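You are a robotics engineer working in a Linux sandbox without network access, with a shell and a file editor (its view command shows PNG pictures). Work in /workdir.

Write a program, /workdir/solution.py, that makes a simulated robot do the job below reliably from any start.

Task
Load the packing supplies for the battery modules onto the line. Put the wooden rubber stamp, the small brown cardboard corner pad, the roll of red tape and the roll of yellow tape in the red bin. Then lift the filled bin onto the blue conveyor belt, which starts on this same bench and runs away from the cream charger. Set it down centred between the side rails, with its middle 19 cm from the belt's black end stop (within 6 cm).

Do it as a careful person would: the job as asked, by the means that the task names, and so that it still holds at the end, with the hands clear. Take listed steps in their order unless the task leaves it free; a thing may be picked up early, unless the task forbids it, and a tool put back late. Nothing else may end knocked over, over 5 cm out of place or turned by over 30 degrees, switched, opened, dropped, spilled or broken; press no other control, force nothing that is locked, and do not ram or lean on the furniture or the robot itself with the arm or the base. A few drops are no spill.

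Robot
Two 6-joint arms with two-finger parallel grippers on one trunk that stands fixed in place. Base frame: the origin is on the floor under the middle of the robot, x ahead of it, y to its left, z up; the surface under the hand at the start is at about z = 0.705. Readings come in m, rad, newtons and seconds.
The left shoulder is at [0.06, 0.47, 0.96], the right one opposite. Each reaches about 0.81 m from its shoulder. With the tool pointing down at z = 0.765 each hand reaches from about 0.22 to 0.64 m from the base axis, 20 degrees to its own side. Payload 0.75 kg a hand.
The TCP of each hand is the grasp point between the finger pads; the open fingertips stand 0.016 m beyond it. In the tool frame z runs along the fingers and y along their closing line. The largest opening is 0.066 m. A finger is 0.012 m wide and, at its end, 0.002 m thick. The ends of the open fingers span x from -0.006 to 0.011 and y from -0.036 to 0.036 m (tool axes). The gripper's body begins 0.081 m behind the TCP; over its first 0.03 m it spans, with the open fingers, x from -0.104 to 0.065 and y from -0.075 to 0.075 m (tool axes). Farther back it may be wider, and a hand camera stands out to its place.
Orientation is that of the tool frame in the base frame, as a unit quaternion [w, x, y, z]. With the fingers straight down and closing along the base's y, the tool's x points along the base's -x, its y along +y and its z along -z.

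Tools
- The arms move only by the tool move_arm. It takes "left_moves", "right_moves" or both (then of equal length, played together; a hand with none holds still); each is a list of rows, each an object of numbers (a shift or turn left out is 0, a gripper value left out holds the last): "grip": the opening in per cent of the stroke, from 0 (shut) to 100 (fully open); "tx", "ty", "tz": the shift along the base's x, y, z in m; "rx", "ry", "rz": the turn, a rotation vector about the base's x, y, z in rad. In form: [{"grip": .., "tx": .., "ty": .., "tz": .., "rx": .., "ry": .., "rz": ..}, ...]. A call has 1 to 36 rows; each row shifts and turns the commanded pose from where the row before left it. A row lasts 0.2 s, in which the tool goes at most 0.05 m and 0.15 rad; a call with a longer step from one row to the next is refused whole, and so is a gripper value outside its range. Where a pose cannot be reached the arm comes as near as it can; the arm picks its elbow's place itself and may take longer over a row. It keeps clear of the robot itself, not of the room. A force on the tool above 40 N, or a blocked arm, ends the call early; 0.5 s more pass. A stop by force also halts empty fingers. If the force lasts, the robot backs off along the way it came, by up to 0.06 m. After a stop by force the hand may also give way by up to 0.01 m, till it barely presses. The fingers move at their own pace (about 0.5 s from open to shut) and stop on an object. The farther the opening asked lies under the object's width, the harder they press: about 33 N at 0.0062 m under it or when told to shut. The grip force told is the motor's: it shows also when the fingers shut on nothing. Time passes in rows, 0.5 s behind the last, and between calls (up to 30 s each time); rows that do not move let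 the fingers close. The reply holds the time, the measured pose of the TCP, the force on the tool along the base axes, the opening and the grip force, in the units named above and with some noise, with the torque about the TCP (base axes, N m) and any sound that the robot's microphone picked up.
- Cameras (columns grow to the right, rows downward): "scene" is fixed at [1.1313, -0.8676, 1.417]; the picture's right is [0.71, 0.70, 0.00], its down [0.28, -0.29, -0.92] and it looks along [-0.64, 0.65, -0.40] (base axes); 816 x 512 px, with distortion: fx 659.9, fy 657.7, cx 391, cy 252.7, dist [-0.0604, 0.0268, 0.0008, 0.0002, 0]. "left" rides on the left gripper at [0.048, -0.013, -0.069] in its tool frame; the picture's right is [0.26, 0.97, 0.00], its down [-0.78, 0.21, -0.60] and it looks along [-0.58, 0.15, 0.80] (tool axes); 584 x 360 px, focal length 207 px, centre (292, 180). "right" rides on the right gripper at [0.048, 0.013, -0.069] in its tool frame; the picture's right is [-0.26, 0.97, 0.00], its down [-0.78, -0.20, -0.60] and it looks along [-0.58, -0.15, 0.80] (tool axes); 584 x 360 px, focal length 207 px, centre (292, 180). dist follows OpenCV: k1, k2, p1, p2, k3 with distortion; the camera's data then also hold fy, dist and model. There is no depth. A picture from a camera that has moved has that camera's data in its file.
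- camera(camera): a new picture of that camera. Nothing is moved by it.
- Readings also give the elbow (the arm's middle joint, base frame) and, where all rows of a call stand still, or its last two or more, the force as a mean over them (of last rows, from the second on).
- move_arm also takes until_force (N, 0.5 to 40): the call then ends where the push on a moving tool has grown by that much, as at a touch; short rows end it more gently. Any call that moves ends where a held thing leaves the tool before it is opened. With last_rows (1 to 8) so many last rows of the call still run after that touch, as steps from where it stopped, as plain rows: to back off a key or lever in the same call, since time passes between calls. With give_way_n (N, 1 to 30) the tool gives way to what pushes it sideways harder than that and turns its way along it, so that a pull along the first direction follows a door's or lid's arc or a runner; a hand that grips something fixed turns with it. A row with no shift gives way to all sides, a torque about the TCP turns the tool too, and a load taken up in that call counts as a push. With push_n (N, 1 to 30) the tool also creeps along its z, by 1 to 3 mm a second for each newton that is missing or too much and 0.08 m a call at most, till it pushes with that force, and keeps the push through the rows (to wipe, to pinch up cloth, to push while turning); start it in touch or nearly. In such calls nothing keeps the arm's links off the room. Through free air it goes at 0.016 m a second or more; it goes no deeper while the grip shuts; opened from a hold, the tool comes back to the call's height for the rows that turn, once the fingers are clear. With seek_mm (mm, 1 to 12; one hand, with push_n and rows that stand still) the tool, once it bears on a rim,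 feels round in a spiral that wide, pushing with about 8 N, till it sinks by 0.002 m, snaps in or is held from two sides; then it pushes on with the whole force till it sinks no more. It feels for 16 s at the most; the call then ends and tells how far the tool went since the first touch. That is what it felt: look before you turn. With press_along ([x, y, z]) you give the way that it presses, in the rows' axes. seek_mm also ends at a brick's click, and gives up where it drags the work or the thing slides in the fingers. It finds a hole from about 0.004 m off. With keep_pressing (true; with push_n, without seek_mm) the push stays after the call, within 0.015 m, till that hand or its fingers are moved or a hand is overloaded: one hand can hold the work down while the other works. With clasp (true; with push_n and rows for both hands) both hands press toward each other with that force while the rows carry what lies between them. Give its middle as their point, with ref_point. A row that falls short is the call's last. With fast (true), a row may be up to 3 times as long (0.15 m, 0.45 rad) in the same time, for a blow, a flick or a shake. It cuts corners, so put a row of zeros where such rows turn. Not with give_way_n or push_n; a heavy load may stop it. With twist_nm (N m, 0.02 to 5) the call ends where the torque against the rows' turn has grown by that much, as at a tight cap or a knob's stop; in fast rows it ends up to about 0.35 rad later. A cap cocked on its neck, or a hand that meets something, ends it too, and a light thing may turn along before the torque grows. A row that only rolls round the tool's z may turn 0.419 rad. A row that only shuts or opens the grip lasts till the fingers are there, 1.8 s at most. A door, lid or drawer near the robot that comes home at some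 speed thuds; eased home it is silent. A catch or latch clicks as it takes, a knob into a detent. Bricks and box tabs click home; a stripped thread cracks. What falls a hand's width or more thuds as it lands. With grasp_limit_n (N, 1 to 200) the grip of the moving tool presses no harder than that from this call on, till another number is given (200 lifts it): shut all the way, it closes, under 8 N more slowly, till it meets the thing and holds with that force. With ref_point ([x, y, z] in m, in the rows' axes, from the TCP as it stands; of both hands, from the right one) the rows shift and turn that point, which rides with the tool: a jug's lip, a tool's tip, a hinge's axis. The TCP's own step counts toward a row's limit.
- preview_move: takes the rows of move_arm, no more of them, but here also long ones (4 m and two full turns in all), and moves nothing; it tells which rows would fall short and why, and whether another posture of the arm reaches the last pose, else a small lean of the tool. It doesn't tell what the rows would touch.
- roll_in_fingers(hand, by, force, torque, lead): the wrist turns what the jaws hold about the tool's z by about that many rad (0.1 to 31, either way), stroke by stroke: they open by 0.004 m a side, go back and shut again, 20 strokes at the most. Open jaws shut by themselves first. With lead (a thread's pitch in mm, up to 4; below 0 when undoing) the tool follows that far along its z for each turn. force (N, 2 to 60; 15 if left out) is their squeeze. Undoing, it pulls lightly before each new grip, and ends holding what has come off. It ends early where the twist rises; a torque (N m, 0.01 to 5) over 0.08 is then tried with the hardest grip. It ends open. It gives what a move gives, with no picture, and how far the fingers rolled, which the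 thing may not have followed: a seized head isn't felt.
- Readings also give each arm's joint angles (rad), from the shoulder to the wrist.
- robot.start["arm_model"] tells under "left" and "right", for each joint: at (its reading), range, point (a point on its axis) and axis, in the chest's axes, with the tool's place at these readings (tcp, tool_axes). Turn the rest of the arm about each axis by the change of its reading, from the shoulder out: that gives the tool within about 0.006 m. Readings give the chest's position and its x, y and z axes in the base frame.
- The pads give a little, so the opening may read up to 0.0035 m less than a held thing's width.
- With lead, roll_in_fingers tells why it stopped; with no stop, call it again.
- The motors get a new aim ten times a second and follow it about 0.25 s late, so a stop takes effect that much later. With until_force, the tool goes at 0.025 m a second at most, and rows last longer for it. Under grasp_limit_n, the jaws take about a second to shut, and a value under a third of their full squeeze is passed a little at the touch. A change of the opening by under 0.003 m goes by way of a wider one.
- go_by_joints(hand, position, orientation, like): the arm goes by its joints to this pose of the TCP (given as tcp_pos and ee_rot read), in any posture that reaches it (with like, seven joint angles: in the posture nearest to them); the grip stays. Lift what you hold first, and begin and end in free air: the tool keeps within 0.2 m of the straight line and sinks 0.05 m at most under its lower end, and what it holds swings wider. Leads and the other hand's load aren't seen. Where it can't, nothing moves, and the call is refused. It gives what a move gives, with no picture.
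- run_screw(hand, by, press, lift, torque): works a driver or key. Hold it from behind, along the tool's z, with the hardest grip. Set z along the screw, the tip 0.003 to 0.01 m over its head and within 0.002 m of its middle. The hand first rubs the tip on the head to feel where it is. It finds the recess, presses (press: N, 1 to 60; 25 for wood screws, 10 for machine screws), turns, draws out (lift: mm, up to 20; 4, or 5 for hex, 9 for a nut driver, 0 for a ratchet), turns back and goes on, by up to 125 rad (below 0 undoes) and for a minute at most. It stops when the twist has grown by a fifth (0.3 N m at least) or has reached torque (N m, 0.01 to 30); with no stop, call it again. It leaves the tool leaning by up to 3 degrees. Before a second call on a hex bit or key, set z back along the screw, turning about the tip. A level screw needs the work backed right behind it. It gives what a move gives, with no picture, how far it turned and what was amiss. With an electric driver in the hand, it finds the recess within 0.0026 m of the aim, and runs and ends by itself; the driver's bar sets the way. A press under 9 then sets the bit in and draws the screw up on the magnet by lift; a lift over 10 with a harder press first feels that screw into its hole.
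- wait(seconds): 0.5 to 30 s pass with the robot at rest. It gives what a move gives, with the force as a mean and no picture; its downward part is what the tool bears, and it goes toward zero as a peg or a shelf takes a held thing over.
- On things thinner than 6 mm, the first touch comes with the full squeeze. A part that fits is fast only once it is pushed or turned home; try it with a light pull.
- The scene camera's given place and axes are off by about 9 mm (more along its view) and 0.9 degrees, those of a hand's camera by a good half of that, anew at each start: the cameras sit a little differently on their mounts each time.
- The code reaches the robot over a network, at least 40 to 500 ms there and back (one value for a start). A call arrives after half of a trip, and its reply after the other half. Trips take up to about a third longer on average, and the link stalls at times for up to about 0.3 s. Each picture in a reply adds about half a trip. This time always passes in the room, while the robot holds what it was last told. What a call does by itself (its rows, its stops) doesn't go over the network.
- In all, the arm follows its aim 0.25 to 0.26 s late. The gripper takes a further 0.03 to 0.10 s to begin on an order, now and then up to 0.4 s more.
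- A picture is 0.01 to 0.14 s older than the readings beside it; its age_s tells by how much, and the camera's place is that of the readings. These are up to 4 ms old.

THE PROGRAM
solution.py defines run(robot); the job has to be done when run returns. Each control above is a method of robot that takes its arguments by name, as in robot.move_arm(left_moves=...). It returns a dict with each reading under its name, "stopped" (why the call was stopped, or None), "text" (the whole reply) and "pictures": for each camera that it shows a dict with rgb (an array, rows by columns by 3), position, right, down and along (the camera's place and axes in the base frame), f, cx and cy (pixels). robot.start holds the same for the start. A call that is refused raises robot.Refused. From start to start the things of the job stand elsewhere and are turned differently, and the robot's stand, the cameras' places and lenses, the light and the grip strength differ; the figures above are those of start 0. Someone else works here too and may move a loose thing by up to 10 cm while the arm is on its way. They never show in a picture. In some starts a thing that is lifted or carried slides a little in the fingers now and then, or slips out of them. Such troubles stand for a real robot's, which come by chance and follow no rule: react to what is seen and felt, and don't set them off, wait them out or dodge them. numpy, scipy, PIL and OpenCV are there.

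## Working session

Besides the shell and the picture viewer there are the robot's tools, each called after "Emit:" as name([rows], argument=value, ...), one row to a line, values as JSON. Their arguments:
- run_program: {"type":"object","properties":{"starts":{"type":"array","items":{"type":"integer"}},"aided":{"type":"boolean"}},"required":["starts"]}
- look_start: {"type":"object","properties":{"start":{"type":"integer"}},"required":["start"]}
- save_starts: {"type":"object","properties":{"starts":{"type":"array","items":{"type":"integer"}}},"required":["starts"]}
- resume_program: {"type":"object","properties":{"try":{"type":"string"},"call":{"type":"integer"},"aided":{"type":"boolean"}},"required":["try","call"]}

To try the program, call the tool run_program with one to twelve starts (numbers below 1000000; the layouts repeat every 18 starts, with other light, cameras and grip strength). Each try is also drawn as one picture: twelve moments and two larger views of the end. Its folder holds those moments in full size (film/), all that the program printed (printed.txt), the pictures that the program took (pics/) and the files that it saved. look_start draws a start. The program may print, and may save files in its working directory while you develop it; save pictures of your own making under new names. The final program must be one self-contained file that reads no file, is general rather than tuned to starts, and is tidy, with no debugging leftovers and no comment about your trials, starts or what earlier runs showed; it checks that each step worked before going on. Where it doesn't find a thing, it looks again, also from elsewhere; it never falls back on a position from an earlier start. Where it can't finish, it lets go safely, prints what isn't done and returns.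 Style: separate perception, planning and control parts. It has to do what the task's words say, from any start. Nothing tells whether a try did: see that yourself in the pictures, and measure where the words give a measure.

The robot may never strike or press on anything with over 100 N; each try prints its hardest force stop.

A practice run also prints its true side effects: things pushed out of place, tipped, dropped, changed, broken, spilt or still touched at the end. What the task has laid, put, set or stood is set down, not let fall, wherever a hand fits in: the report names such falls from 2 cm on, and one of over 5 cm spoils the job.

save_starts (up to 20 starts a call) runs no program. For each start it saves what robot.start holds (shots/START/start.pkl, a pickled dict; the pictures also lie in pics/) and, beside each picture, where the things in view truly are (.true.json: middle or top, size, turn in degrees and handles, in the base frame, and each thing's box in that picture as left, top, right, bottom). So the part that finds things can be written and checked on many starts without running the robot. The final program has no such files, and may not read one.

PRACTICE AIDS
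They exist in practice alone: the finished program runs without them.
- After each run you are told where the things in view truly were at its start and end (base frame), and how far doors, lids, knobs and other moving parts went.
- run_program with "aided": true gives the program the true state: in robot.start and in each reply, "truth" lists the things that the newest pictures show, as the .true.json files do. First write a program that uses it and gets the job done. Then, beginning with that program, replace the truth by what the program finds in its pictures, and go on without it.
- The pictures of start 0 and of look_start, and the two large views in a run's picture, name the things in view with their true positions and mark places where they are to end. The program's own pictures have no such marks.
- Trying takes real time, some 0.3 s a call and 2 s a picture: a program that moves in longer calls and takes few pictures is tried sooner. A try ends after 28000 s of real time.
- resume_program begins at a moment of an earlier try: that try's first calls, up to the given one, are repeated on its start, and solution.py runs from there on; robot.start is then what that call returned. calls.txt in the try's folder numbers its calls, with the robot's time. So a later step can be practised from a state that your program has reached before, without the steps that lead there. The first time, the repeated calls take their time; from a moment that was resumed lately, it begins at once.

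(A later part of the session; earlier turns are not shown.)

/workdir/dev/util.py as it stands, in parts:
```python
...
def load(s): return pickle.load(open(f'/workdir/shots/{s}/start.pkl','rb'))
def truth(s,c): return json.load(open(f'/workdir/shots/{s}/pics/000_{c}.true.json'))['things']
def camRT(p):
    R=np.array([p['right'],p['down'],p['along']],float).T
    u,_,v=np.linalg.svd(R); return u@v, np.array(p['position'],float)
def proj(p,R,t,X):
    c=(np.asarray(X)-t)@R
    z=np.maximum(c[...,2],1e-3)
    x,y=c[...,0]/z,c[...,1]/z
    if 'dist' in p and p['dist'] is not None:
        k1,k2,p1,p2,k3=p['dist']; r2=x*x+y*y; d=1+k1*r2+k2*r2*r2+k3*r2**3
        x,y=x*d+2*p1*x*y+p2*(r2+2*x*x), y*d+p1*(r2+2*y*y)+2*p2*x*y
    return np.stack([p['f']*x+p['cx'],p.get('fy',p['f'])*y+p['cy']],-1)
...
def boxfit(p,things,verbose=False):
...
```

Emit:
run_program(starts=[3], aided=true)

```text
start 3: the program ran to its end; ended at 82 s after 32 calls; force stops 0; side effects: none; picture: runs/002_start3/film.png
truly, at the start (base frame, m): rubber stamp middle [0.376, -0.123, 0.81], turned 134.0 degrees; reject bin top [0.441, 0.116, 0.775], turned -72.0 degrees; insulating tape middle [0.459, -0.13, 0.78], turned 90.0 degrees; insulating tape middle [0.325, -0.333, 0.714], turned 11.0 degrees; cardboard corner pad middle [0.502, -0.233, 0.714], turned 180.0 degrees; reject bin middle [0.441, 0.116, 0.831], turned -72.0 degrees; conveyor loading spot top [0.515, 0.47, 0.76], turned 90.0 degrees; small wooden pallet middle [0.519, 0.04, 0.738], turned 90.0 degrees
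truly, at the end (base frame, m): rubber stamp middle [0.376, -0.123, 0.81], turned 134.0 degrees; reject bin top [0.441, 0.116, 0.775], turned -72.0 degrees; insulating tape middle [0.459, -0.13, 0.78], turned 90.0 degrees; insulating tape middle [0.325, -0.333, 0.714], turned 11.0 degrees; cardboard corner pad middle [0.502, -0.233, 0.714], turned 180.0 degrees; reject bin middle [0.441, 0.116, 0.831], turned -72.0 degrees; conveyor loading spot top [0.515, 0.47, 0.76], turned 90.0 degrees; charger switch middle [0.575, -0.34, 0.769], turned to -45.0 degrees (shut -45.0, open 45.0)
truly, parts that move: charger switch turns from -45 (shut) to 45 (open) degrees: -45 at the start, -45 to -45 on the way, -45 at the end
1, 0.0, 1.082, 0.017, 1.485, 0.089]
go left 50.9 None []
   err [-1.4  2.1  0.9] [0.32 1.78 0.16] [-16.3, 16.1, -6.3] [0.791, 0.602, 0.0, 0.944, 0.019, 1.621, -0.778]
go left 53.5 None []
   err [ 0.3 -0.1 -9.7] [ 1.73  3.34 -0.05] [17.0, -14.0, 2.9] [0.639, 0.38, 0.0, 1.346, 0.009, 1.48, -1.632]
go left 58.6 None []
   err [ 0.7  1.  -8.5] [ 0.34  1.38 -0.34] [13.4, -8.8, 1.0] [0.663, 0.283, 0.0, 1.422, 0.01, 1.457, 0.656]
go left 61.3 None []
   err [-0.1  1.9 -7.7] [ 1.03  0.8  -0.33] [4.4, -2.9, -3.7] [0.67, 0.279, 0.0, 1.424, -0.005, 1.461, 1.452]
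go left 64.0 None []
   err [ 0.2 -1.1 -5.2] [ 1.46  0.65 -0.32] [14.2, -8.8, 2.0] [0.585, 0.188, 0.0, 1.546, -0.016, 1.431, 2.152]
go left 68.2 None []
   err [-1.6  0.2 -2.1] [-0.92  1.15 -0.11] [15.1, -3.7, 0.6] [0.194, 0.035, 0.0, 1.911, 0.019, 1.213, 0.185]
go left 71.4 None []
   err [-6.5  0.6  3.5] [-0.86  1.95 -0.1 ] [-13.9, 2.2, -0.5] [0.169, 0.234, 0.0, 1.801, 0.023, 1.134, -0.89]
go left 74.5 None []
   err [-0.1 -1.7 -2.8] [-0.46  1.26 -0.23] [2.9, -1.5, -5.6] [0.459, -0.286, 0.0, 1.916, 0.016, 1.527, 0.454]
go left 76.2 None []
   err [ 0.1 -1.7 -2.3] [-0.46  1.03 -0.23] [2.3, -1.0, -5.3] [0.459, -0.286, 0.0, 1.915, 0.016, 1.527, 0.454]
0.04 0.0
go left 77.9 None []
   err [ 0.1 -1.7 -1.8] [-0.46  1.03 -0.23] [1.9, -2.6, -6.0] [0.459, -0.286, 0.0, 1.913, 0.014, 1.529, 0.454]
0.02 0.0
go left 79.7 None []
   err [ 0.2 -1.8 -1.4] [-0.46  1.03 -0.23] [1.9, -0.7, -5.1] [0.459, -0.288, 0.0, 1.913, 0.016, 1.529, 0.454]
0.0 24.9
go left 81.6 None []
   err [ 0.3 -1.8 -1. ] [-0.46  0.92 -0.23] [3.2, -1.9, -1.8] [0.459, -0.288, 0.0, 1.911, 0.016, 1.529, 0.452]
0.0659 0.1
time: 81.6
left_tcp_pos: [0.3003, 0.3482, 1.049]
left_ee_rot: [-0.008, 0.002, 1.0, -0.004]
left_ft_force: [3.2, -1.9, -1.8]
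left_mean force: [2.92, -1.63, -3.09]
left_moment: [-0.01, -0.11, 0.03]
left_width: 0.0659
left_gripper_force: 0.1
left_joint angles: [0.459, -0.288, 0.0, 1.911, 0.016, 1.529, 0.452]
left_elbow: [0.035, 0.4819, 1.265]
right_tcp_pos: [0.3032, -0.3479, 1.0522]
right_ee_rot: [-0.004, 0.0, 1.0, 0.005]
right_ft_force: [3.1, 1.6, 0.0]
right_mean force: [3.12, 1.64, -0.17]
right_moment: [-0.02, -0.04, -0.03]
right_width: 0.0659
right_gripper_force: 0.1
right_joint angles: [0.456, -0.286, 0.0, 1.897, 0.014, 1.532, 0.454]
right_elbow: [0.035, -0.4822, 1.265]
left joints allow a turn about the tool's z of: [3.491, -2.443]
chest position: [-0.0002, 0.0001, 0.96]
chest axes: [[1.0, 0.0, 0.0], [0.0, 1.0, 0.0], [0.0, 0.0, 1.0]]
```

```bash
cd /workdir; ls -R runs/002_start3 | head -40; head -150 runs/002_start3/printed.txt; head -8 runs/002_start3/calls.txt | cut -c1-300
```

```text
runs/002_start3:
calls.txt
film
film.png
log.pkl
pics
printed.txt
solution.py

runs/002_start3/film:
00_0s.png
01_1s.png
02_14s.png
03_21s.png
04_27s.png
05_33s.png
06_44s.png
07_51s.png
08_59s.png
09_64s.png
10_78s.png
11_82s.png

runs/002_start3/pics:
000_left.json
000_left.png
000_right.json
000_right.png
000_scene.json
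000_scene.png
002_scene.json
002_scene.png
start 0.0 None ['scene', 'right', 'left']
zero 0.9 None []
time: 0.9
left_tcp_pos: [0.2661, 0.1154, 1.0777]
left_ee_rot: [-0.003, 0.0, 1.0, 0.005]
left_ft_force: [3.0, -6.8, 5.0]
left_mean force: [3.11, -6.07, 4.54]
left_moment: [0.31, 0.27, -0.02]
left_width: 0.0659
left_gripper_force: 0.1
left_joint angles: [1.044, 0.188, 0.0, 1.271, 0.0, 1.696, 1.042]
left_elbow: [0.1179, 0.3709, 1.244]
right_tcp_pos: [0.2686, -0.1095, 1.0783]
right_ee_rot: [-0.003, -0.001, 1.0, -0.005]
right_ft_force: [-0.3, -0.4, -1.0]
right_mean force: [-0.31, -1.0, -1.04]
right_moment: [0.23, -0.01, 0.0]
right_width: 0.0659
right_gripper_force: 0.0
right_joint angles: [1.047, 0.211, 0.0, 1.236, 0.0, 1.705, 1.044]
right_elbow: [0.121, -0.3651, 1.241]
right joints allow a turn about the tool's z of: [1.92, -4.014]
chest position: [-0.0002, 0.0001, 0.96]
chest axes: [[1.0, 0.0, 0.0], [0.0, 1.0, 0.0], [0.0, 0.0, 1.0]]
dict_keys(['stopped', 'text', 'time', 'left_tcp_pos', 'left_ee_rot', 'left_ft_force', 'left_mean force', 'left_moment', 'left_width', 'left_gripper_force', 'left_joint angles', 'left_elbow', 'right_tcp_pos', 'right_ee_rot', 'right_ft_force', 'right_mean force', 'right_moment', 'right_width', 'right_gripper_force', 'right_joint angles', 'right_elbow', "right joints allow a turn about the tool's z of", 'chest position', 'chest axes', 'truth', 'pictures'])
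cam None None ['scene']
taken
dict_keys(['stopped', 'text', 'taken', 'truth', 'pictures'])
wait 3.5 None []
time: 3.5
left_tcp_pos: [0.2661, 0.1155, 1.0775]
left_ee_rot: [-0.003, 0.0, 1.0, 0.005]
left_ft_force: [3.6, -4.0, 3.5]
left_mean force: [2.72, -4.93, 4.03]
left_moment: [0.23, 0.26, -0.01]
left_width: 0.0659
left_gripper_force: 0.1
left_joint angles: [1.044, 0.187, 0.0, 1.271, 0.0, 1.696, 1.042]
left_elbow: [0.1179, 0.3709, 1.244]
right_tcp_pos: [0.2686, -0.1095, 1.0783]
right_ee_rot: [-0.003, -0.001, 1.0, -0.005]
right_ft_force: [-0.6, -0.6, -1.2]
right_mean force: [-0.36, -0.84, -1.01]
right_moment: [0.15, -0.01, 0.02]
right_width: 0.0659
right_gripper_force: 0.0
right_joint angles: [1.047, 0.211, 0.0, 1.236, 0.0, 1.707, 1.044]
right_elbow: [0.121, -0.3651, 1.241]
chest position: [-0.0002, 0.0001, 0.96]
chest axes: [[1.0, 0.0, 0.0], [0.0, 1.0, 0.0], [0.0, 0.0, 1.0]]
right hand would fall short: row 1 (row 1: the arm is stretched; short by 0.343 m and 0.0 rad; no clear posture reaches the last pose from here) dict_keys(['stopped', 'text', 'right hand would fall short', 'truth', 'pictures'])
go left 6.9 None []
   err [1.2 0.  0.7] [-0.23  0.8   0.23] [11.1, -6.7, 7.6] [0.456, -0.288, 0.0, 1.906, 0.009, 1.534, 0.456]
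go right 9.2 None []
   err [-1.1 -0.8 -3.5] [-0.69  0.8  -0.23] [11.0, 13.6, 3.4] [0.845, 0.035, 0.0, 1.742, 0.003, 1.382, 0.846]
go right 11.3 None []
   err [-6.2 -3.4  1.6] [ 0.23  0.46 -0.23] [-13.2, -9.1, -1.6] [0.67, 0.276, 0.0, 1.569, 0.007, 1.3, 0.672]
go right 14.1 None []
   err [-1.6 -1.4 -2.7] [ 0.43  1.67 -0.08] [11.8, 7.7, 1.1] [0.564, 0.278, 0.0, 1.761, 0.024, 1.124, -0.234]
go right 16.4 None []
   err [-3.  -3.3 -5.4] [-0.25  1.58  0.  ] [-7.3, -8.9, -7.2] [0.826, 0.271, 0.0, 1.497, 0.017, 1.396, -0.225]
go right 18.8 None []
   err [-2.1 -4.3 -0.5] [-0.12  1.35  0.29] [-12.1, -17.4, -3.9] [0.942, 0.445, 0.0, 1.183, 0.026, 1.182, -0.026]
go right 20.7 None []
   err [-3.  -2.7 -3. ] [-0.25  1.36  0.51] [-9.8, -13.9, -0.6] [0.939, 0.595, 0.0, 1.089, 0.037, 0.955, -0.038]
go right 23.9 None []
   err [-2.7 -0.5  1.7] [0.41 1.7  0.  ] [-20.6, -12.2, -4.5] [0.545, 0.602, 0.0, 1.044, 0.021, 1.518, -1.028]
go right 26.5 None []
   err [-1.4 -3.9  0.7] [-0.67  2.08 -0.57] [-26.2, -18.4, -7.9] [0.62, 0.752, 0.0, 0.777, 0.01, 1.649, -1.639]
go right 33.2 None []
   err [ 0.2  0.6 -7. ] [-1.14  0.84  0.44] [16.0, 11.7, 0.8] [0.579, 0.229, 0.0, 1.669, -0.007, 1.267, 1.36]
go right 35.9 None []
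   err [-2.  -0.7 -2.2] [-0.11  1.26 -0.11] [12.4, 8.2, -2.9] [0.525, 0.178, 0.0, 2.11, 0.014, 0.874, 0.518]
go right 38.6 None []
   err [-0.4 -1.  -7.5] [-0.46  1.15  0.23] [0.2, -1.4, -9.5] [0.838, 0.038, 0.0, 1.751, 0.009, 1.372, 0.833]
go right 41.3 None []
   err [5.8 3.8 0.4] [0.57 0.46 0.11] [12.3, 6.9, 4.0] [0.457, -0.274, 0.0, 1.894, 0.012, 1.525, 0.456]
go left 43.9 None []
   err [-1.1  3.3  3.1] [-0.52  0.92  0.23] [-11.3, 11.5, -7.9] [0.737, 0.117, 0.0, 1.449, 0.017, 1.581, 0.042]
go left 46.0 None []
   err [-2.2  5.3  2.2] [-0.19  1.17 -0.13] [-11.8, 13.2, -3.0] [0.773, 0.326, 0.0, 1.389, 0.017, 1.438, 0.07]
go left 48.0 None []
   err [-2.1  3.7  0.9] [-0.52  0.92 -0.13] [-16.3, 17.4, -5.8] [0.791, 0.581, 0.0, 1.082, 0.017, 1.485, 0.089]
go left 50.9 None []
   err [-1.4  2.1  0.9] [0.32 1.78 0.16] [-16.3, 16.1, -6.3] [0.791, 0.602, 0.0, 0.944, 0.019, 1.621, -0.778]
go left 53.5 None []
   err [ 0.3 -0.1 -9.7] [ 1.73  3.34 -0.05] [17.0, -14.0, 2.9] [0.639, 0.38, 0.0, 1.346, 0.009, 1.48, -1.632]
go left 58.6 None []
   err [ 0.7  1.  -8.5] [ 0.34  1.38 -0.34] [13.4, -8.8, 1.0] [0.663, 0.283, 0.0, 1.422, 0.01, 1.457, 0.656]
go left 61.3 None []
   err [-0.1  1.9 -7.7] [ 1.03  0.8  -0.33] [4.4, -2.9, -3.7] [0.67, 0.279, 0.0, 1.424, -0.005, 1.461, 1.452]
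go left 64.0 None []
   err [ 0.2 -1.1 -5.2] [ 1.46  0.65 -0.32] [14.2, -8.8, 2.0] [0.585, 0.188, 0.0, 1.546, -0.016, 1.431, 2.152]
go left 68.2 None []
   err [-1.6  0.2 -2.1] [-0.92  1.15 -0.11] [15.1, -3.7, 0.6] [0.194, 0.035, 0.0, 1.911, 0.019, 1.213, 0.185]
go left 71.4 None []
   err [-6.5  0.6  3.5] [-0.86  1.95 -0.1 ] [-13.9, 2.2, -0.5] [0.169, 0.234, 0.0, 1.801, 0.023, 1.134, -0.89]
go left 74.5 None []
   err [-0.1 -1.7 -2.8] [-0.46  1.26 -0.23] [2.9, -1.5, -5.6] [0.459, -0.286, 0.0, 1.916, 0.016, 1.527, 0.454]
go left 76.2 None []
   err [ 0.1 -1.7 -2.3] [-0.46  1.03 -0.23] [2.3, -1.0, -5.3] [0.459, -0.286, 0.0, 1.915, 0.016, 1.527, 0.454]
0.04 0.0
go left 77.9 None []
   err [ 0.1 -1.7 -1.8] [-0.46  1.03 -0.23] [1.9, -2.6, -6.0] [0.459, -0.286, 0.0, 1.913, 0.014, 1.529, 0.454]
0.02 0.0
go left 79.7 None []
   err [ 0.2 -1.8 -1.4] [-0.46  1.03 -0.23] [1.9, -0.7, -5.1] [0.459, -0.288, 0.0, 1.913, 0.016, 1.529, 0.454]
0.0 24.9
go left 81.6 None []
   err [ 0.3 -1.8 -1. ] [-0.46  0.92 -0.23] [3.2, -1.9, -1.8] [0.459, -0.288, 0.0, 1.911, 0.016, 1.529, 0.452]
0.0659 0.1
time: 81.6
left_tcp_pos: [0.3003, 0.3482, 1.049]
left_ee_rot: [-0.008, 0.002, 1.0, -0.004]
left_ft_force: [3.2, -1.9, -1.8]
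left_mean force: [2.92, -1.63, -3.09]
left_moment: [-0.01, -0.11, 0.03]
left_width: 0.0659
left_gripper_force: 0.1
left_joint angles: [0.459, -0.288, 0.0, 1.911, 0.016, 1.529, 0.452]
left_elbow: [0.035, 0.4819, 1.265]
right_tcp_pos: [0.3032, -0.3479, 1.0522]
right_ee_rot: [-0.004, 0.0, 1.0, 0.005]
right_ft_force: [3.1, 1.6, 0.0]
right_mean force: [3.12, 1.64, -0.17]
right_moment: [-0.02, -0.04, -0.03]
right_width: 0.0659
right_gripper_force: 0.1
right_joint angles: [0.456, -0.286, 0.0, 1.897, 0.014, 1.532, 0.454]
right_elbow: [0.035, -0.4822, 1.265]
left joints allow a turn about the tool's z of: [3.491, -2.443]
chest position: [-0.0002, 0.0001, 0.96]
chest axes: [[1.0, 0.0, 0.0], [0.0, 1.0, 0.0], [0.0, 0.0, 1.0]]
1 0.9 s move_arm
2 1.3 s camera
3 3.5 s wait
4 3.9 s preview_move
5 6.9 s move_arm
6 9.2 s move_arm
7 11.3 s move_arm
8 14.1 s move_arm
```

```bash
cd /workdir; cat > solution.py <<'E'
import numpy as np, pickle, time
from scipy.spatial.transform import Rotation as Rot
LOG=[]
def quat(q): return Rot.from_quat([q[1],q[2],q[3],q[0]]).as_matrix()
DOWN=np.diag([-1.,1,-1])
def ori(yaw=0,tilt=0,az=0):
    a=np.radians(az)
    return Rot.from_rotvec(np.radians(tilt)*np.array([np.sin(a),-np.cos(a),0])).as_matrix()@Rot.from_euler('z',yaw,degrees=True).as_matrix()@DOWN
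def run(robot):
    cmd={h:(np.array(robot.start[h+'_tcp_pos']),quat(robot.start[h+'_ee_rot'])) for h in('left','right')}
    def go(h,p,R,grip=None,scene=False):
        p0,R0=cmd[h]; d=np.array(p)-p0; w=Rot.from_matrix(R@R0.T).as_rotvec()
        n=int(max(1,np.ceil(np.linalg.norm(d)/0.03),np.ceil(np.linalg.norm(w)/0.12)))
        row=dict(zip(('tx','ty','tz','rx','ry','rz'),map(float,np.r_[d,w]/n)))
        if grip is not None: row['grip']=grip
        r=robot.move_arm(**{h+'_moves':[row]*n+[{}]*2}); cmd[h]=(np.array(p,float),R)
        c=robot.camera(camera=h)
        s=robot.camera(camera='scene') if scene else None
        LOG.append((h,cmd[h],r,c,s))
    go('left',[0.30,0.35,1.05],ori(0))
    for p,R in [([0.30,-0.2,1.0],ori(0)),([0.40,-0.2,0.95],ori(0)),([0.40,-0.25,0.90],ori(45)),([0.35,-0.15,0.98],ori(60)),([0.38,-0.02,1.0],ori(55,20,55)),([0.42,0.03,0.97],ori(55,30,55)),([0.5,-0.2,0.95],ori(90)),([0.5,-0.15,0.95],ori(130)),([0.4,-0.25,0.95],ori(-45)),([0.35,-0.3,0.85],ori(0)),([0.35,-0.3,0.85],ori(60)),([0.45,-0.22,0.85],ori(20)),([0.30,-0.2,1.0],ori(0)),([0.30,-0.35,1.05],ori(0))]:
        go('right',p,R)
    for p,R in [([0.35,0.2,1.05],ori(-40)),([0.38,0.15,0.98],ori(-40)),([0.42,0.1,0.95],ori(-40)),([0.42,0.1,0.98],ori(-90)),([0.42,0.2,0.98],ori(-130)),([0.40,0.2,1.0],ori(0)),([0.40,0.2,1.0],ori(45)),([0.40,0.25,1.0],ori(90)),([0.40,0.4,0.95],ori(0)),([0.45,0.4,0.9],ori(-60)),([0.30,0.35,1.05],ori(0))]:
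        go('left',p,R)
    for g in (60,30,0): go('left',[0.30,0.35,1.05],ori(0),g)
    for g in (60,30,0): go('right',[0.30,-0.35,1.05],ori(0),g)
    for yaw in (0,45,90): go('right',[0.50,-0.2,0.95],ori(yaw),100,True)
    pickle.dump((robot.start,LOG),open('log.pkl','wb'))
E
```

```text
(no output)
```

Emit:
run_program(starts=[3,9,14,20], aided=true)

```text
start 3: the program ran to its end; ended at 120 s after 73 calls; force stops 0; side effects: none; picture: runs/003_start3/film.png
truly, at the start (base frame, m): rubber stamp middle [0.376, -0.123, 0.81], turned 134.0 degrees; reject bin top [0.441, 0.116, 0.775], turned -72.0 degrees; insulating tape middle [0.459, -0.13, 0.78], turned 90.0 degrees; insulating tape middle [0.325, -0.333, 0.714], turned 11.0 degrees; cardboard corner pad middle [0.502, -0.233, 0.714], turned 180.0 degrees; reject bin middle [0.441, 0.116, 0.831], turned -72.0 degrees; conveyor loading spot top [0.515, 0.47, 0.76], turned 90.0 degrees; small wooden pallet middle [0.519, 0.04, 0.738], turned 90.0 degrees
truly, at the end (base frame, m): rubber stamp middle [0.376, -0.123, 0.81], turned 134.0 degrees; insulating tape middle [0.459, -0.13, 0.78], turned 90.0 degrees; insulating tape middle [0.325, -0.333, 0.714], turned 11.0 degrees; cardboard corner pad middle [0.502, -0.233, 0.714], turned 180.0 degrees; reject bin middle [0.441, 0.116, 0.831], turned -72.0 degrees; conveyor loading spot top [0.515, 0.47, 0.76], turned 90.0 degrees; charger switch middle [0.575, -0.34, 0.769], turned to -45.0 degrees (shut -45.0, open 45.0); small wooden pallet middle [0.519, 0.04, 0.738], turned 90.0 degrees
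truly, parts that move: charger switch turns from -45 (shut) to 45 (open) degrees: -45 at the start, -45 to -45 on the way, -45 at the end; sprung contact pin slides from 0 (shut) to 3 (open) mm: -0 at the start, -0 to -0 on the way, -0 at the end

start 9: the program ran to its end; ended at 86 s after 73 calls; force stops 0; side effects: none; picture: runs/003_start9/film.png
truly, at the start (base frame, m): rubber stamp middle [0.34, -0.115, 0.81], turned 90.0 degrees; reject bin top [0.4, 0.08, 0.775], turned -180.0 degrees; insulating tape middle [0.43, -0.13, 0.78], turned 90.0 degrees; insulating tape middle [0.34, -0.22, 0.714], turned 90.0 degrees; cardboard corner pad middle [0.45, -0.23, 0.714], turned -180.0 degrees; reject bin middle [0.4, 0.08, 0.831], turned -180.0 degrees; conveyor loading spot top [0.565, 0.47, 0.76], turned 90.0 degrees; small wooden pallet middle [0.49, 0.04, 0.738], turned 90.0 degrees; sprung contact pin middle [0.515, -0.347, 0.754], slid to -0.0 (shut 0.0, open 0.003); sprung contact pin middle [0.515, -0.37, 0.754], slid to -0.0 (shut 0.0, open 0.003)
truly, at the end (base frame, m): rubber stamp middle [0.34, -0.115, 0.81], turned 90.0 degrees; reject bin top [0.4, 0.08, 0.775], turned -180.0 degrees; insulating tape middle [0.43, -0.13, 0.78], turned 90.0 degrees; insulating tape middle [0.34, -0.22, 0.714], turned 90.0 degrees; cardboard corner pad middle [0.45, -0.23, 0.714], turned -180.0 degrees; reject bin middle [0.4, 0.08, 0.831], turned -180.0 degrees; conveyor loading spot top [0.565, 0.47, 0.76], turned 90.0 degrees; sprung contact pin middle [0.515, -0.347, 0.754], slid to -0.0 (shut 0.0, open 0.003); sprung contact pin middle [0.515, -0.37, 0.754], slid to -0.0 (shut 0.0, open 0.003); charger switch middle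 [0.625, -0.34, 0.769], turned to -45.0 degrees (shut -45.0, open 45.0); small wooden pallet middle [0.49, 0.04, 0.738], turned 90.0 degrees
truly, parts that move: sprung contact pin slides from 0 (shut) to 3 (open) mm: -0 at the start, -0 to -0 on the way, -0 at the end; charger switch turns from -45 (shut) to 45 (open) degrees: -45 at the start, -45 to -45 on the way, -45 at the end

start 14: the program ran to its end; ended at 85 s after 73 calls; force stops 0; side effects: none; picture: runs/003_start14/film.png
truly, at the start (base frame, m): rubber stamp middle [0.307, -0.13, 0.81], turned -169.0 degrees; reject bin top [0.399, 0.042, 0.775], turned -85.0 degrees; insulating tape middle [0.389, -0.13, 0.78], turned 90.0 degrees; insulating tape middle [0.268, -0.339, 0.714], turned -50.0 degrees; cardboard corner pad middle [0.417, -0.233, 0.714], turned -161.0 degrees; reject bin middle [0.399, 0.042, 0.831], turned -85.0 degrees; conveyor loading spot top [0.465, 0.47, 0.76], turned 90.0 degrees; small wooden pallet middle [0.449, 0.04, 0.738], turned 90.0 degrees
truly, at the end (base frame, m): rubber stamp middle [0.307, -0.13, 0.81], turned -169.0 degrees; insulating tape middle [0.389, -0.13, 0.78], turned 90.0 degrees; insulating tape middle [0.268, -0.339, 0.714], turned -50.0 degrees; cardboard corner pad middle [0.417, -0.233, 0.714], turned -161.0 degrees; reject bin middle [0.399, 0.042, 0.831], turned -85.0 degrees; conveyor loading spot top [0.465, 0.47, 0.76], turned 90.0 degrees; charger switch middle [0.525, -0.34, 0.769], turned to -45.0 degrees (shut -45.0, open 45.0); small wooden pallet middle [0.449, 0.04, 0.738], turned 90.0 degrees
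truly, parts that move: charger switch turns from -45 (shut) to 45 (open) degrees: -45 at the start, -45 to -45 on the way, -45 at the end; sprung contact pin slides from 0 (shut) to 3 (open) mm: -0 at the start, -0 to -0 on the way, -0 at the end; kitchen scale tare button slides from 0 (shut) to 2 (open) mm: -0 at the start, -0 to -0 on the way, -0 at the end

start 20: the program ran to its end; ended at 93 s after 73 calls; force stops 0; side effects: none; picture: runs/003_start20/film.png
truly, at the start (base frame, m): rubber stamp middle [0.351, -0.116, 0.81], turned 168.0 degrees; reject bin top [0.439, 0.115, 0.775], turned 99.0 degrees; insulating tape middle [0.461, -0.13, 0.78], turned 90.0 degrees; insulating tape middle [0.302, -0.244, 0.714], turned -1.0 degrees; cardboard corner pad middle [0.409, -0.319, 0.714], turned 98.0 degrees; reject bin middle [0.439, 0.115, 0.831], turned 99.0 degrees; conveyor loading spot top [0.565, 0.47, 0.76], turned 90.0 degrees; small wooden pallet middle [0.521, 0.04, 0.738], turned 90.0 degrees
truly, at the end (base frame, m): rubber stamp middle [0.351, -0.116, 0.81], turned 168.0 degrees; reject bin top [0.439, 0.115, 0.775], turned 99.0 degrees; insulating tape middle [0.461, -0.13, 0.78], turned 90.0 degrees; insulating tape middle [0.302, -0.244, 0.714], turned -1.0 degrees; cardboard corner pad middle [0.409, -0.319, 0.714], turned 98.0 degrees; reject bin middle [0.439, 0.115, 0.831], turned 99.0 degrees; conveyor loading spot top [0.565, 0.47, 0.76], turned 90.0 degrees; charger switch middle [0.625, -0.34, 0.769], turned to -45.0 degrees (shut -45.0, open 45.0); small wooden pallet middle [0.521, 0.04, 0.738], turned 90.0 degrees
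truly, parts that move: charger switch turns from -45 (shut) to 45 (open) degrees: -45 at the start, -45 to -45 on the way, -45 at the end; sprung contact pin slides from 0 (shut) to 3 (open) mm: -0 at the start, -0 to -0 on the way, -0 at the end
```

```bash
cd /workdir/dev; cat > a.py <<'E'
from util import *
from PIL import Image
st,L=pickle.load(open('../runs/003_start3/log.pkl','rb'))
im=Image.new('RGB',(584*3,360*4))
for k,i in enumerate((1,2,3,4,5,6,7,8,10,12,16,18)):
    h=L[i][0]; im.paste(Image.fromarray(L[i][3]['pictures'][h]['rgb']),(k%3*584,k//3*360))
im.save('z.png')
print(L[3][3]['truth'])
E
python3 a.py
```

```text
[{'name': 'rubber stamp', 'centre': [0.376, -0.123, 0.81], 'size': [0.062, 0.032, 0.078], 'yaw': 134.0, 'tilt': 0, 'foot_top_z': [0.771, 0.849], 'handles': [[0.376, -0.123, 0.832]]}, {'name': 'insulating tape', 'centre': [0.459, -0.13, 0.78], 'size': [0.062, 0.062, 0.019], 'yaw': 90.0, 'tilt': 0, 'foot_top_z': [0.771, 0.79]}, {'name': 'insulating tape', 'centre': [0.325, -0.333, 0.714], 'size': [0.062, 0.062, 0.019], 'yaw': 11.0, 'tilt': 0, 'foot_top_z': [0.705, 0.724]}, {'name': 'cardboard corner pad', 'centre': [0.502, -0.233, 0.714], 'size': [0.09, 0.05, 0.018], 'yaw': 180.0, 'tilt': 0, 'foot_top_z': [0.705, 0.723]}, {'name': 'reject bin', 'centre': [0.441, 0.116, 0.831], 'size': [0.17, 0.28, 0.12], 'yaw': -72.0, 'tilt': 0, 'foot_top_z': [0.771, 0.891], 'handles': [[0.311, 0.074, 0.833]]}, {'name': 'conveyor loading spot', 'top': [0.515, 0.47, 0.76], 'size': [0.15, 0.21], 'yaw': 90.0}, {'name': 'sprung contact pin', 'centre': [0.465, -0.347, 0.754], 'moves': 'slides', 'axis': [0.0, 0.0, -1.0], 'now': -0.0, 'shut_open': [0.0, 0.003]}, {'name': 'sprung contact pin', 'centre': [0.465, -0.37, 0.754], 'moves': 'slides', 'axis': [0.0, 0.0, -1.0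], 'now': -0.0, 'shut_open': [0.0, 0.003]}, {'name': 'charger switch', 'centre': [0.575, -0.34, 0.769], 'handles': [[0.575, -0.34, 0.775]], 'moves': 'turns', 'axis': [0.0, 0.0, -1.0], 'pivot': [0.575, -0.34, 0.755], 'now': -45.0, 'shut_open': [-45.0, 45.0]}, {'name': 'small wooden pallet', 'centre': [0.519, 0.04, 0.738], 'size': [0.4, 0.4, 0.066], 'yaw': 90.0, 'tilt': 0, 'foot_top_z': [0.705, 0.771]}]
```

View /workdir/dev/z.png

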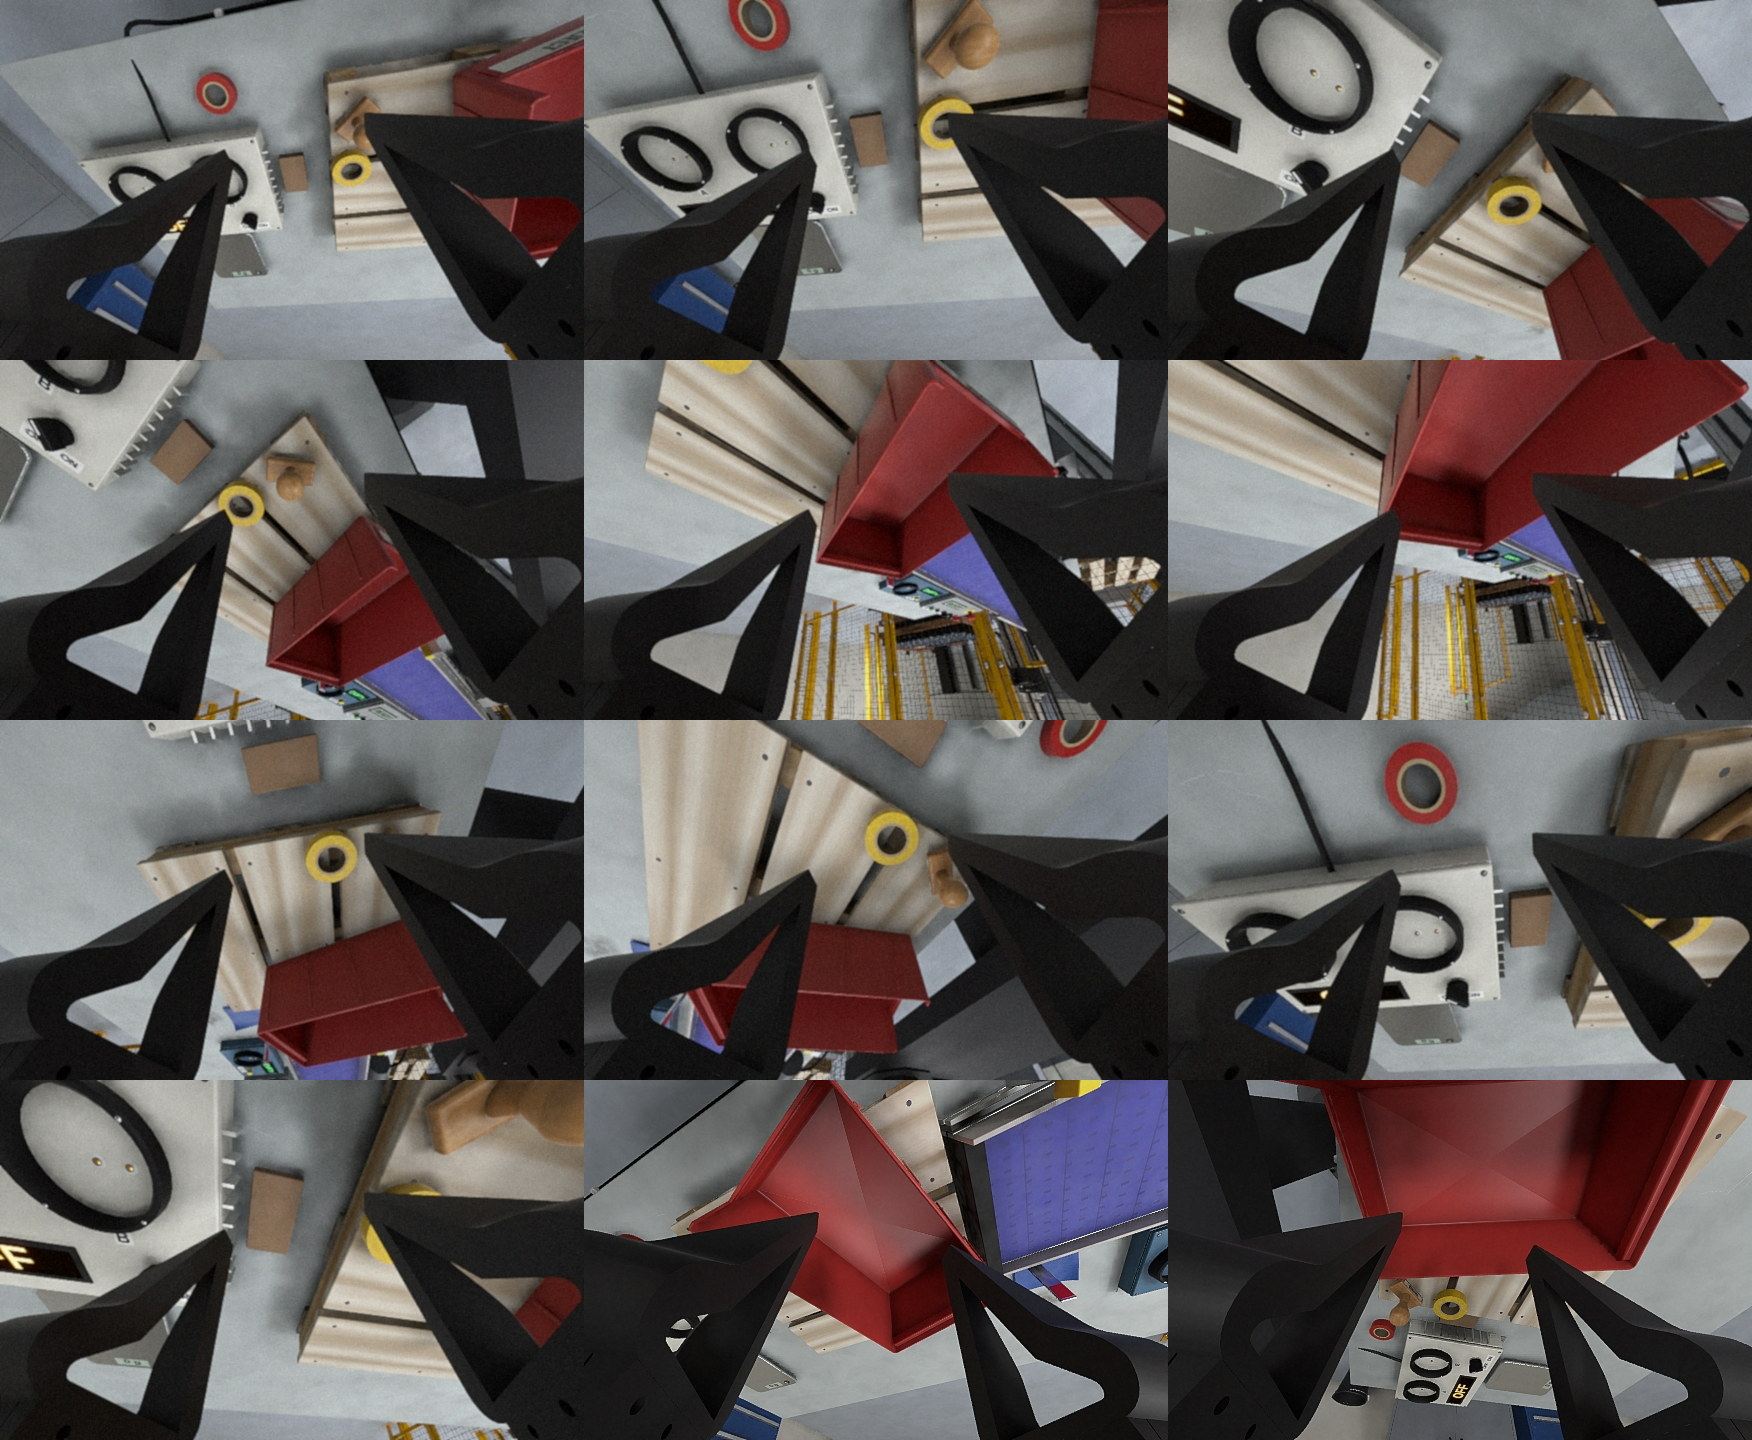

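```bash
cd /workdir/dev; cat > a.py <<'E'
from util import *
from PIL import Image
def pic(s,c): return Image.fromarray(load(s)['pictures'][c]['rgb'])
im=Image.new('RGB',(1600,1200))
im.paste(pic(6,'scene').crop((220,230,620,440)).resize((1000,525),Image.LANCZOS),(0,0))
im.paste(pic(13,'scene').crop((215,285,315,395)).resize((477,525),Image.LANCZOS),(1000,0))
im.paste(pic(3,'scene').crop((220,220,660,470)).resize((1100,625),Image.LANCZOS),(0,530))
st,L=pickle.load(open('../runs/003_start9/log.pkl','rb'))
im.paste(Image.fromarray(L[23][3]['pictures']['left']['rgb']).resize((500,308)),(1100,530))
im.paste(Image.fromarray(L[24][3]['pictures']['left']['rgb']).resize((500,308)),(1100,840))
im.save('z.png')
E
python3 a.py
```

```text
(no output)
```

View /workdir/dev/z.png

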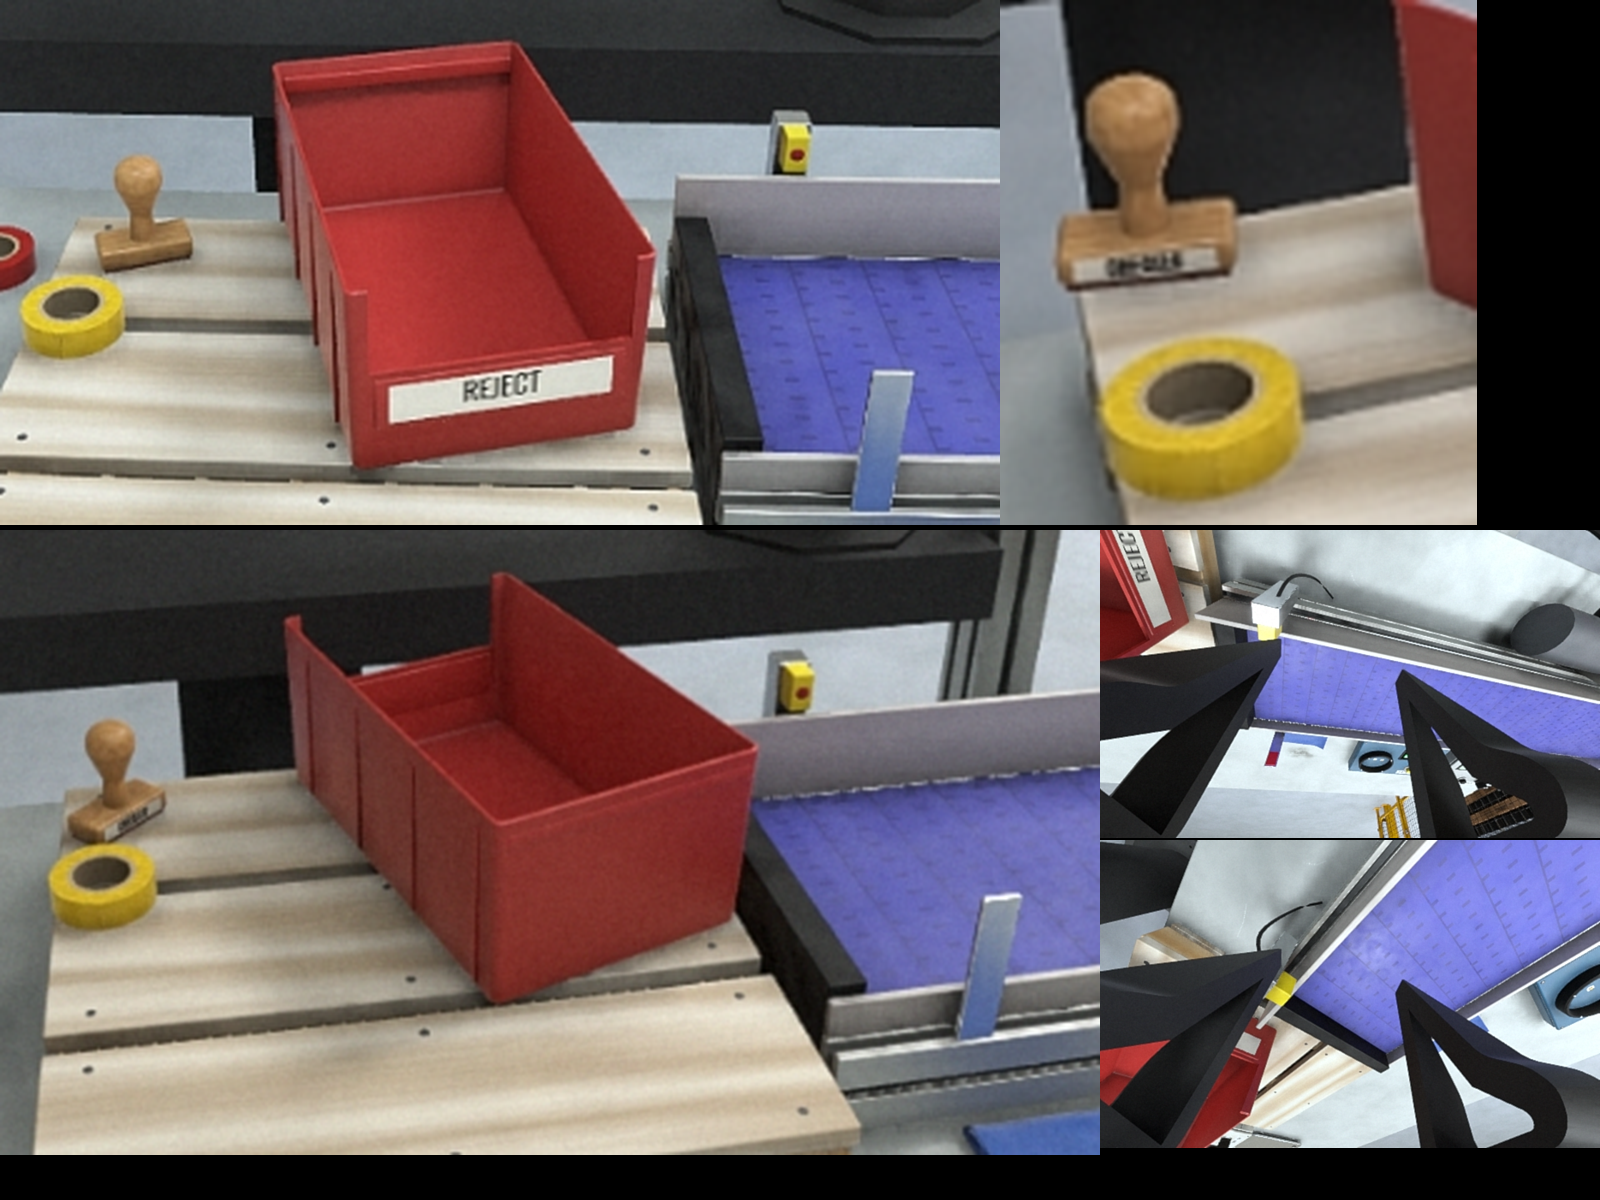

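```bash
cd /workdir/dev; cat > a.py <<'E'
from util import *
from PIL import Image
# orthophoto of the pallet / belt from scene pictures, pose from boxes of small things
def ortho(p,R,t,z,x0,x1,y0,y1,res=0.001):
    X,Y=np.meshgrid(np.arange(x0,x1,res),np.arange(y0,y1,res),indexing='ij')
    u=proj(p,R,t,np.stack([X,Y,X*0+z],-1)).astype(np.float32)
    return cv2.remap(p['rgb'],u[...,0],u[...,1],cv2.INTER_CUBIC)
out=[]
for s in (6,16):
    p=load(s)['pictures']['scene']; T=truth(s,'scene'); x,r,n=boxfit(p,T)
    R,t=camRT(p); R=Rot.from_rotvec(x[:3]).as_matrix()@R; t=t+x[3:]
    bx=[a for a in T if 'loading' in a['name']][0]['top'][0]
    o=ortho(p,R,t,0.765,bx-0.3,bx+0.3,-0.6,0.8).copy()
    for k in range(0,1400,100): cv2.line(o,(k,0),(k,600),(0,255,0),1); cv2.putText(o,'%.1f'%(k/1000-0.6),(k,20),0,0.5,(0,255,0))
    for k in range(0,600,100): cv2.line(o,(0,k),(1400,k),(0,255,0),1)
    out.append(o)
Image.fromarray(np.vstack(out)).save('z.png')
E
python3 a.py
```

```text
(no output)
```

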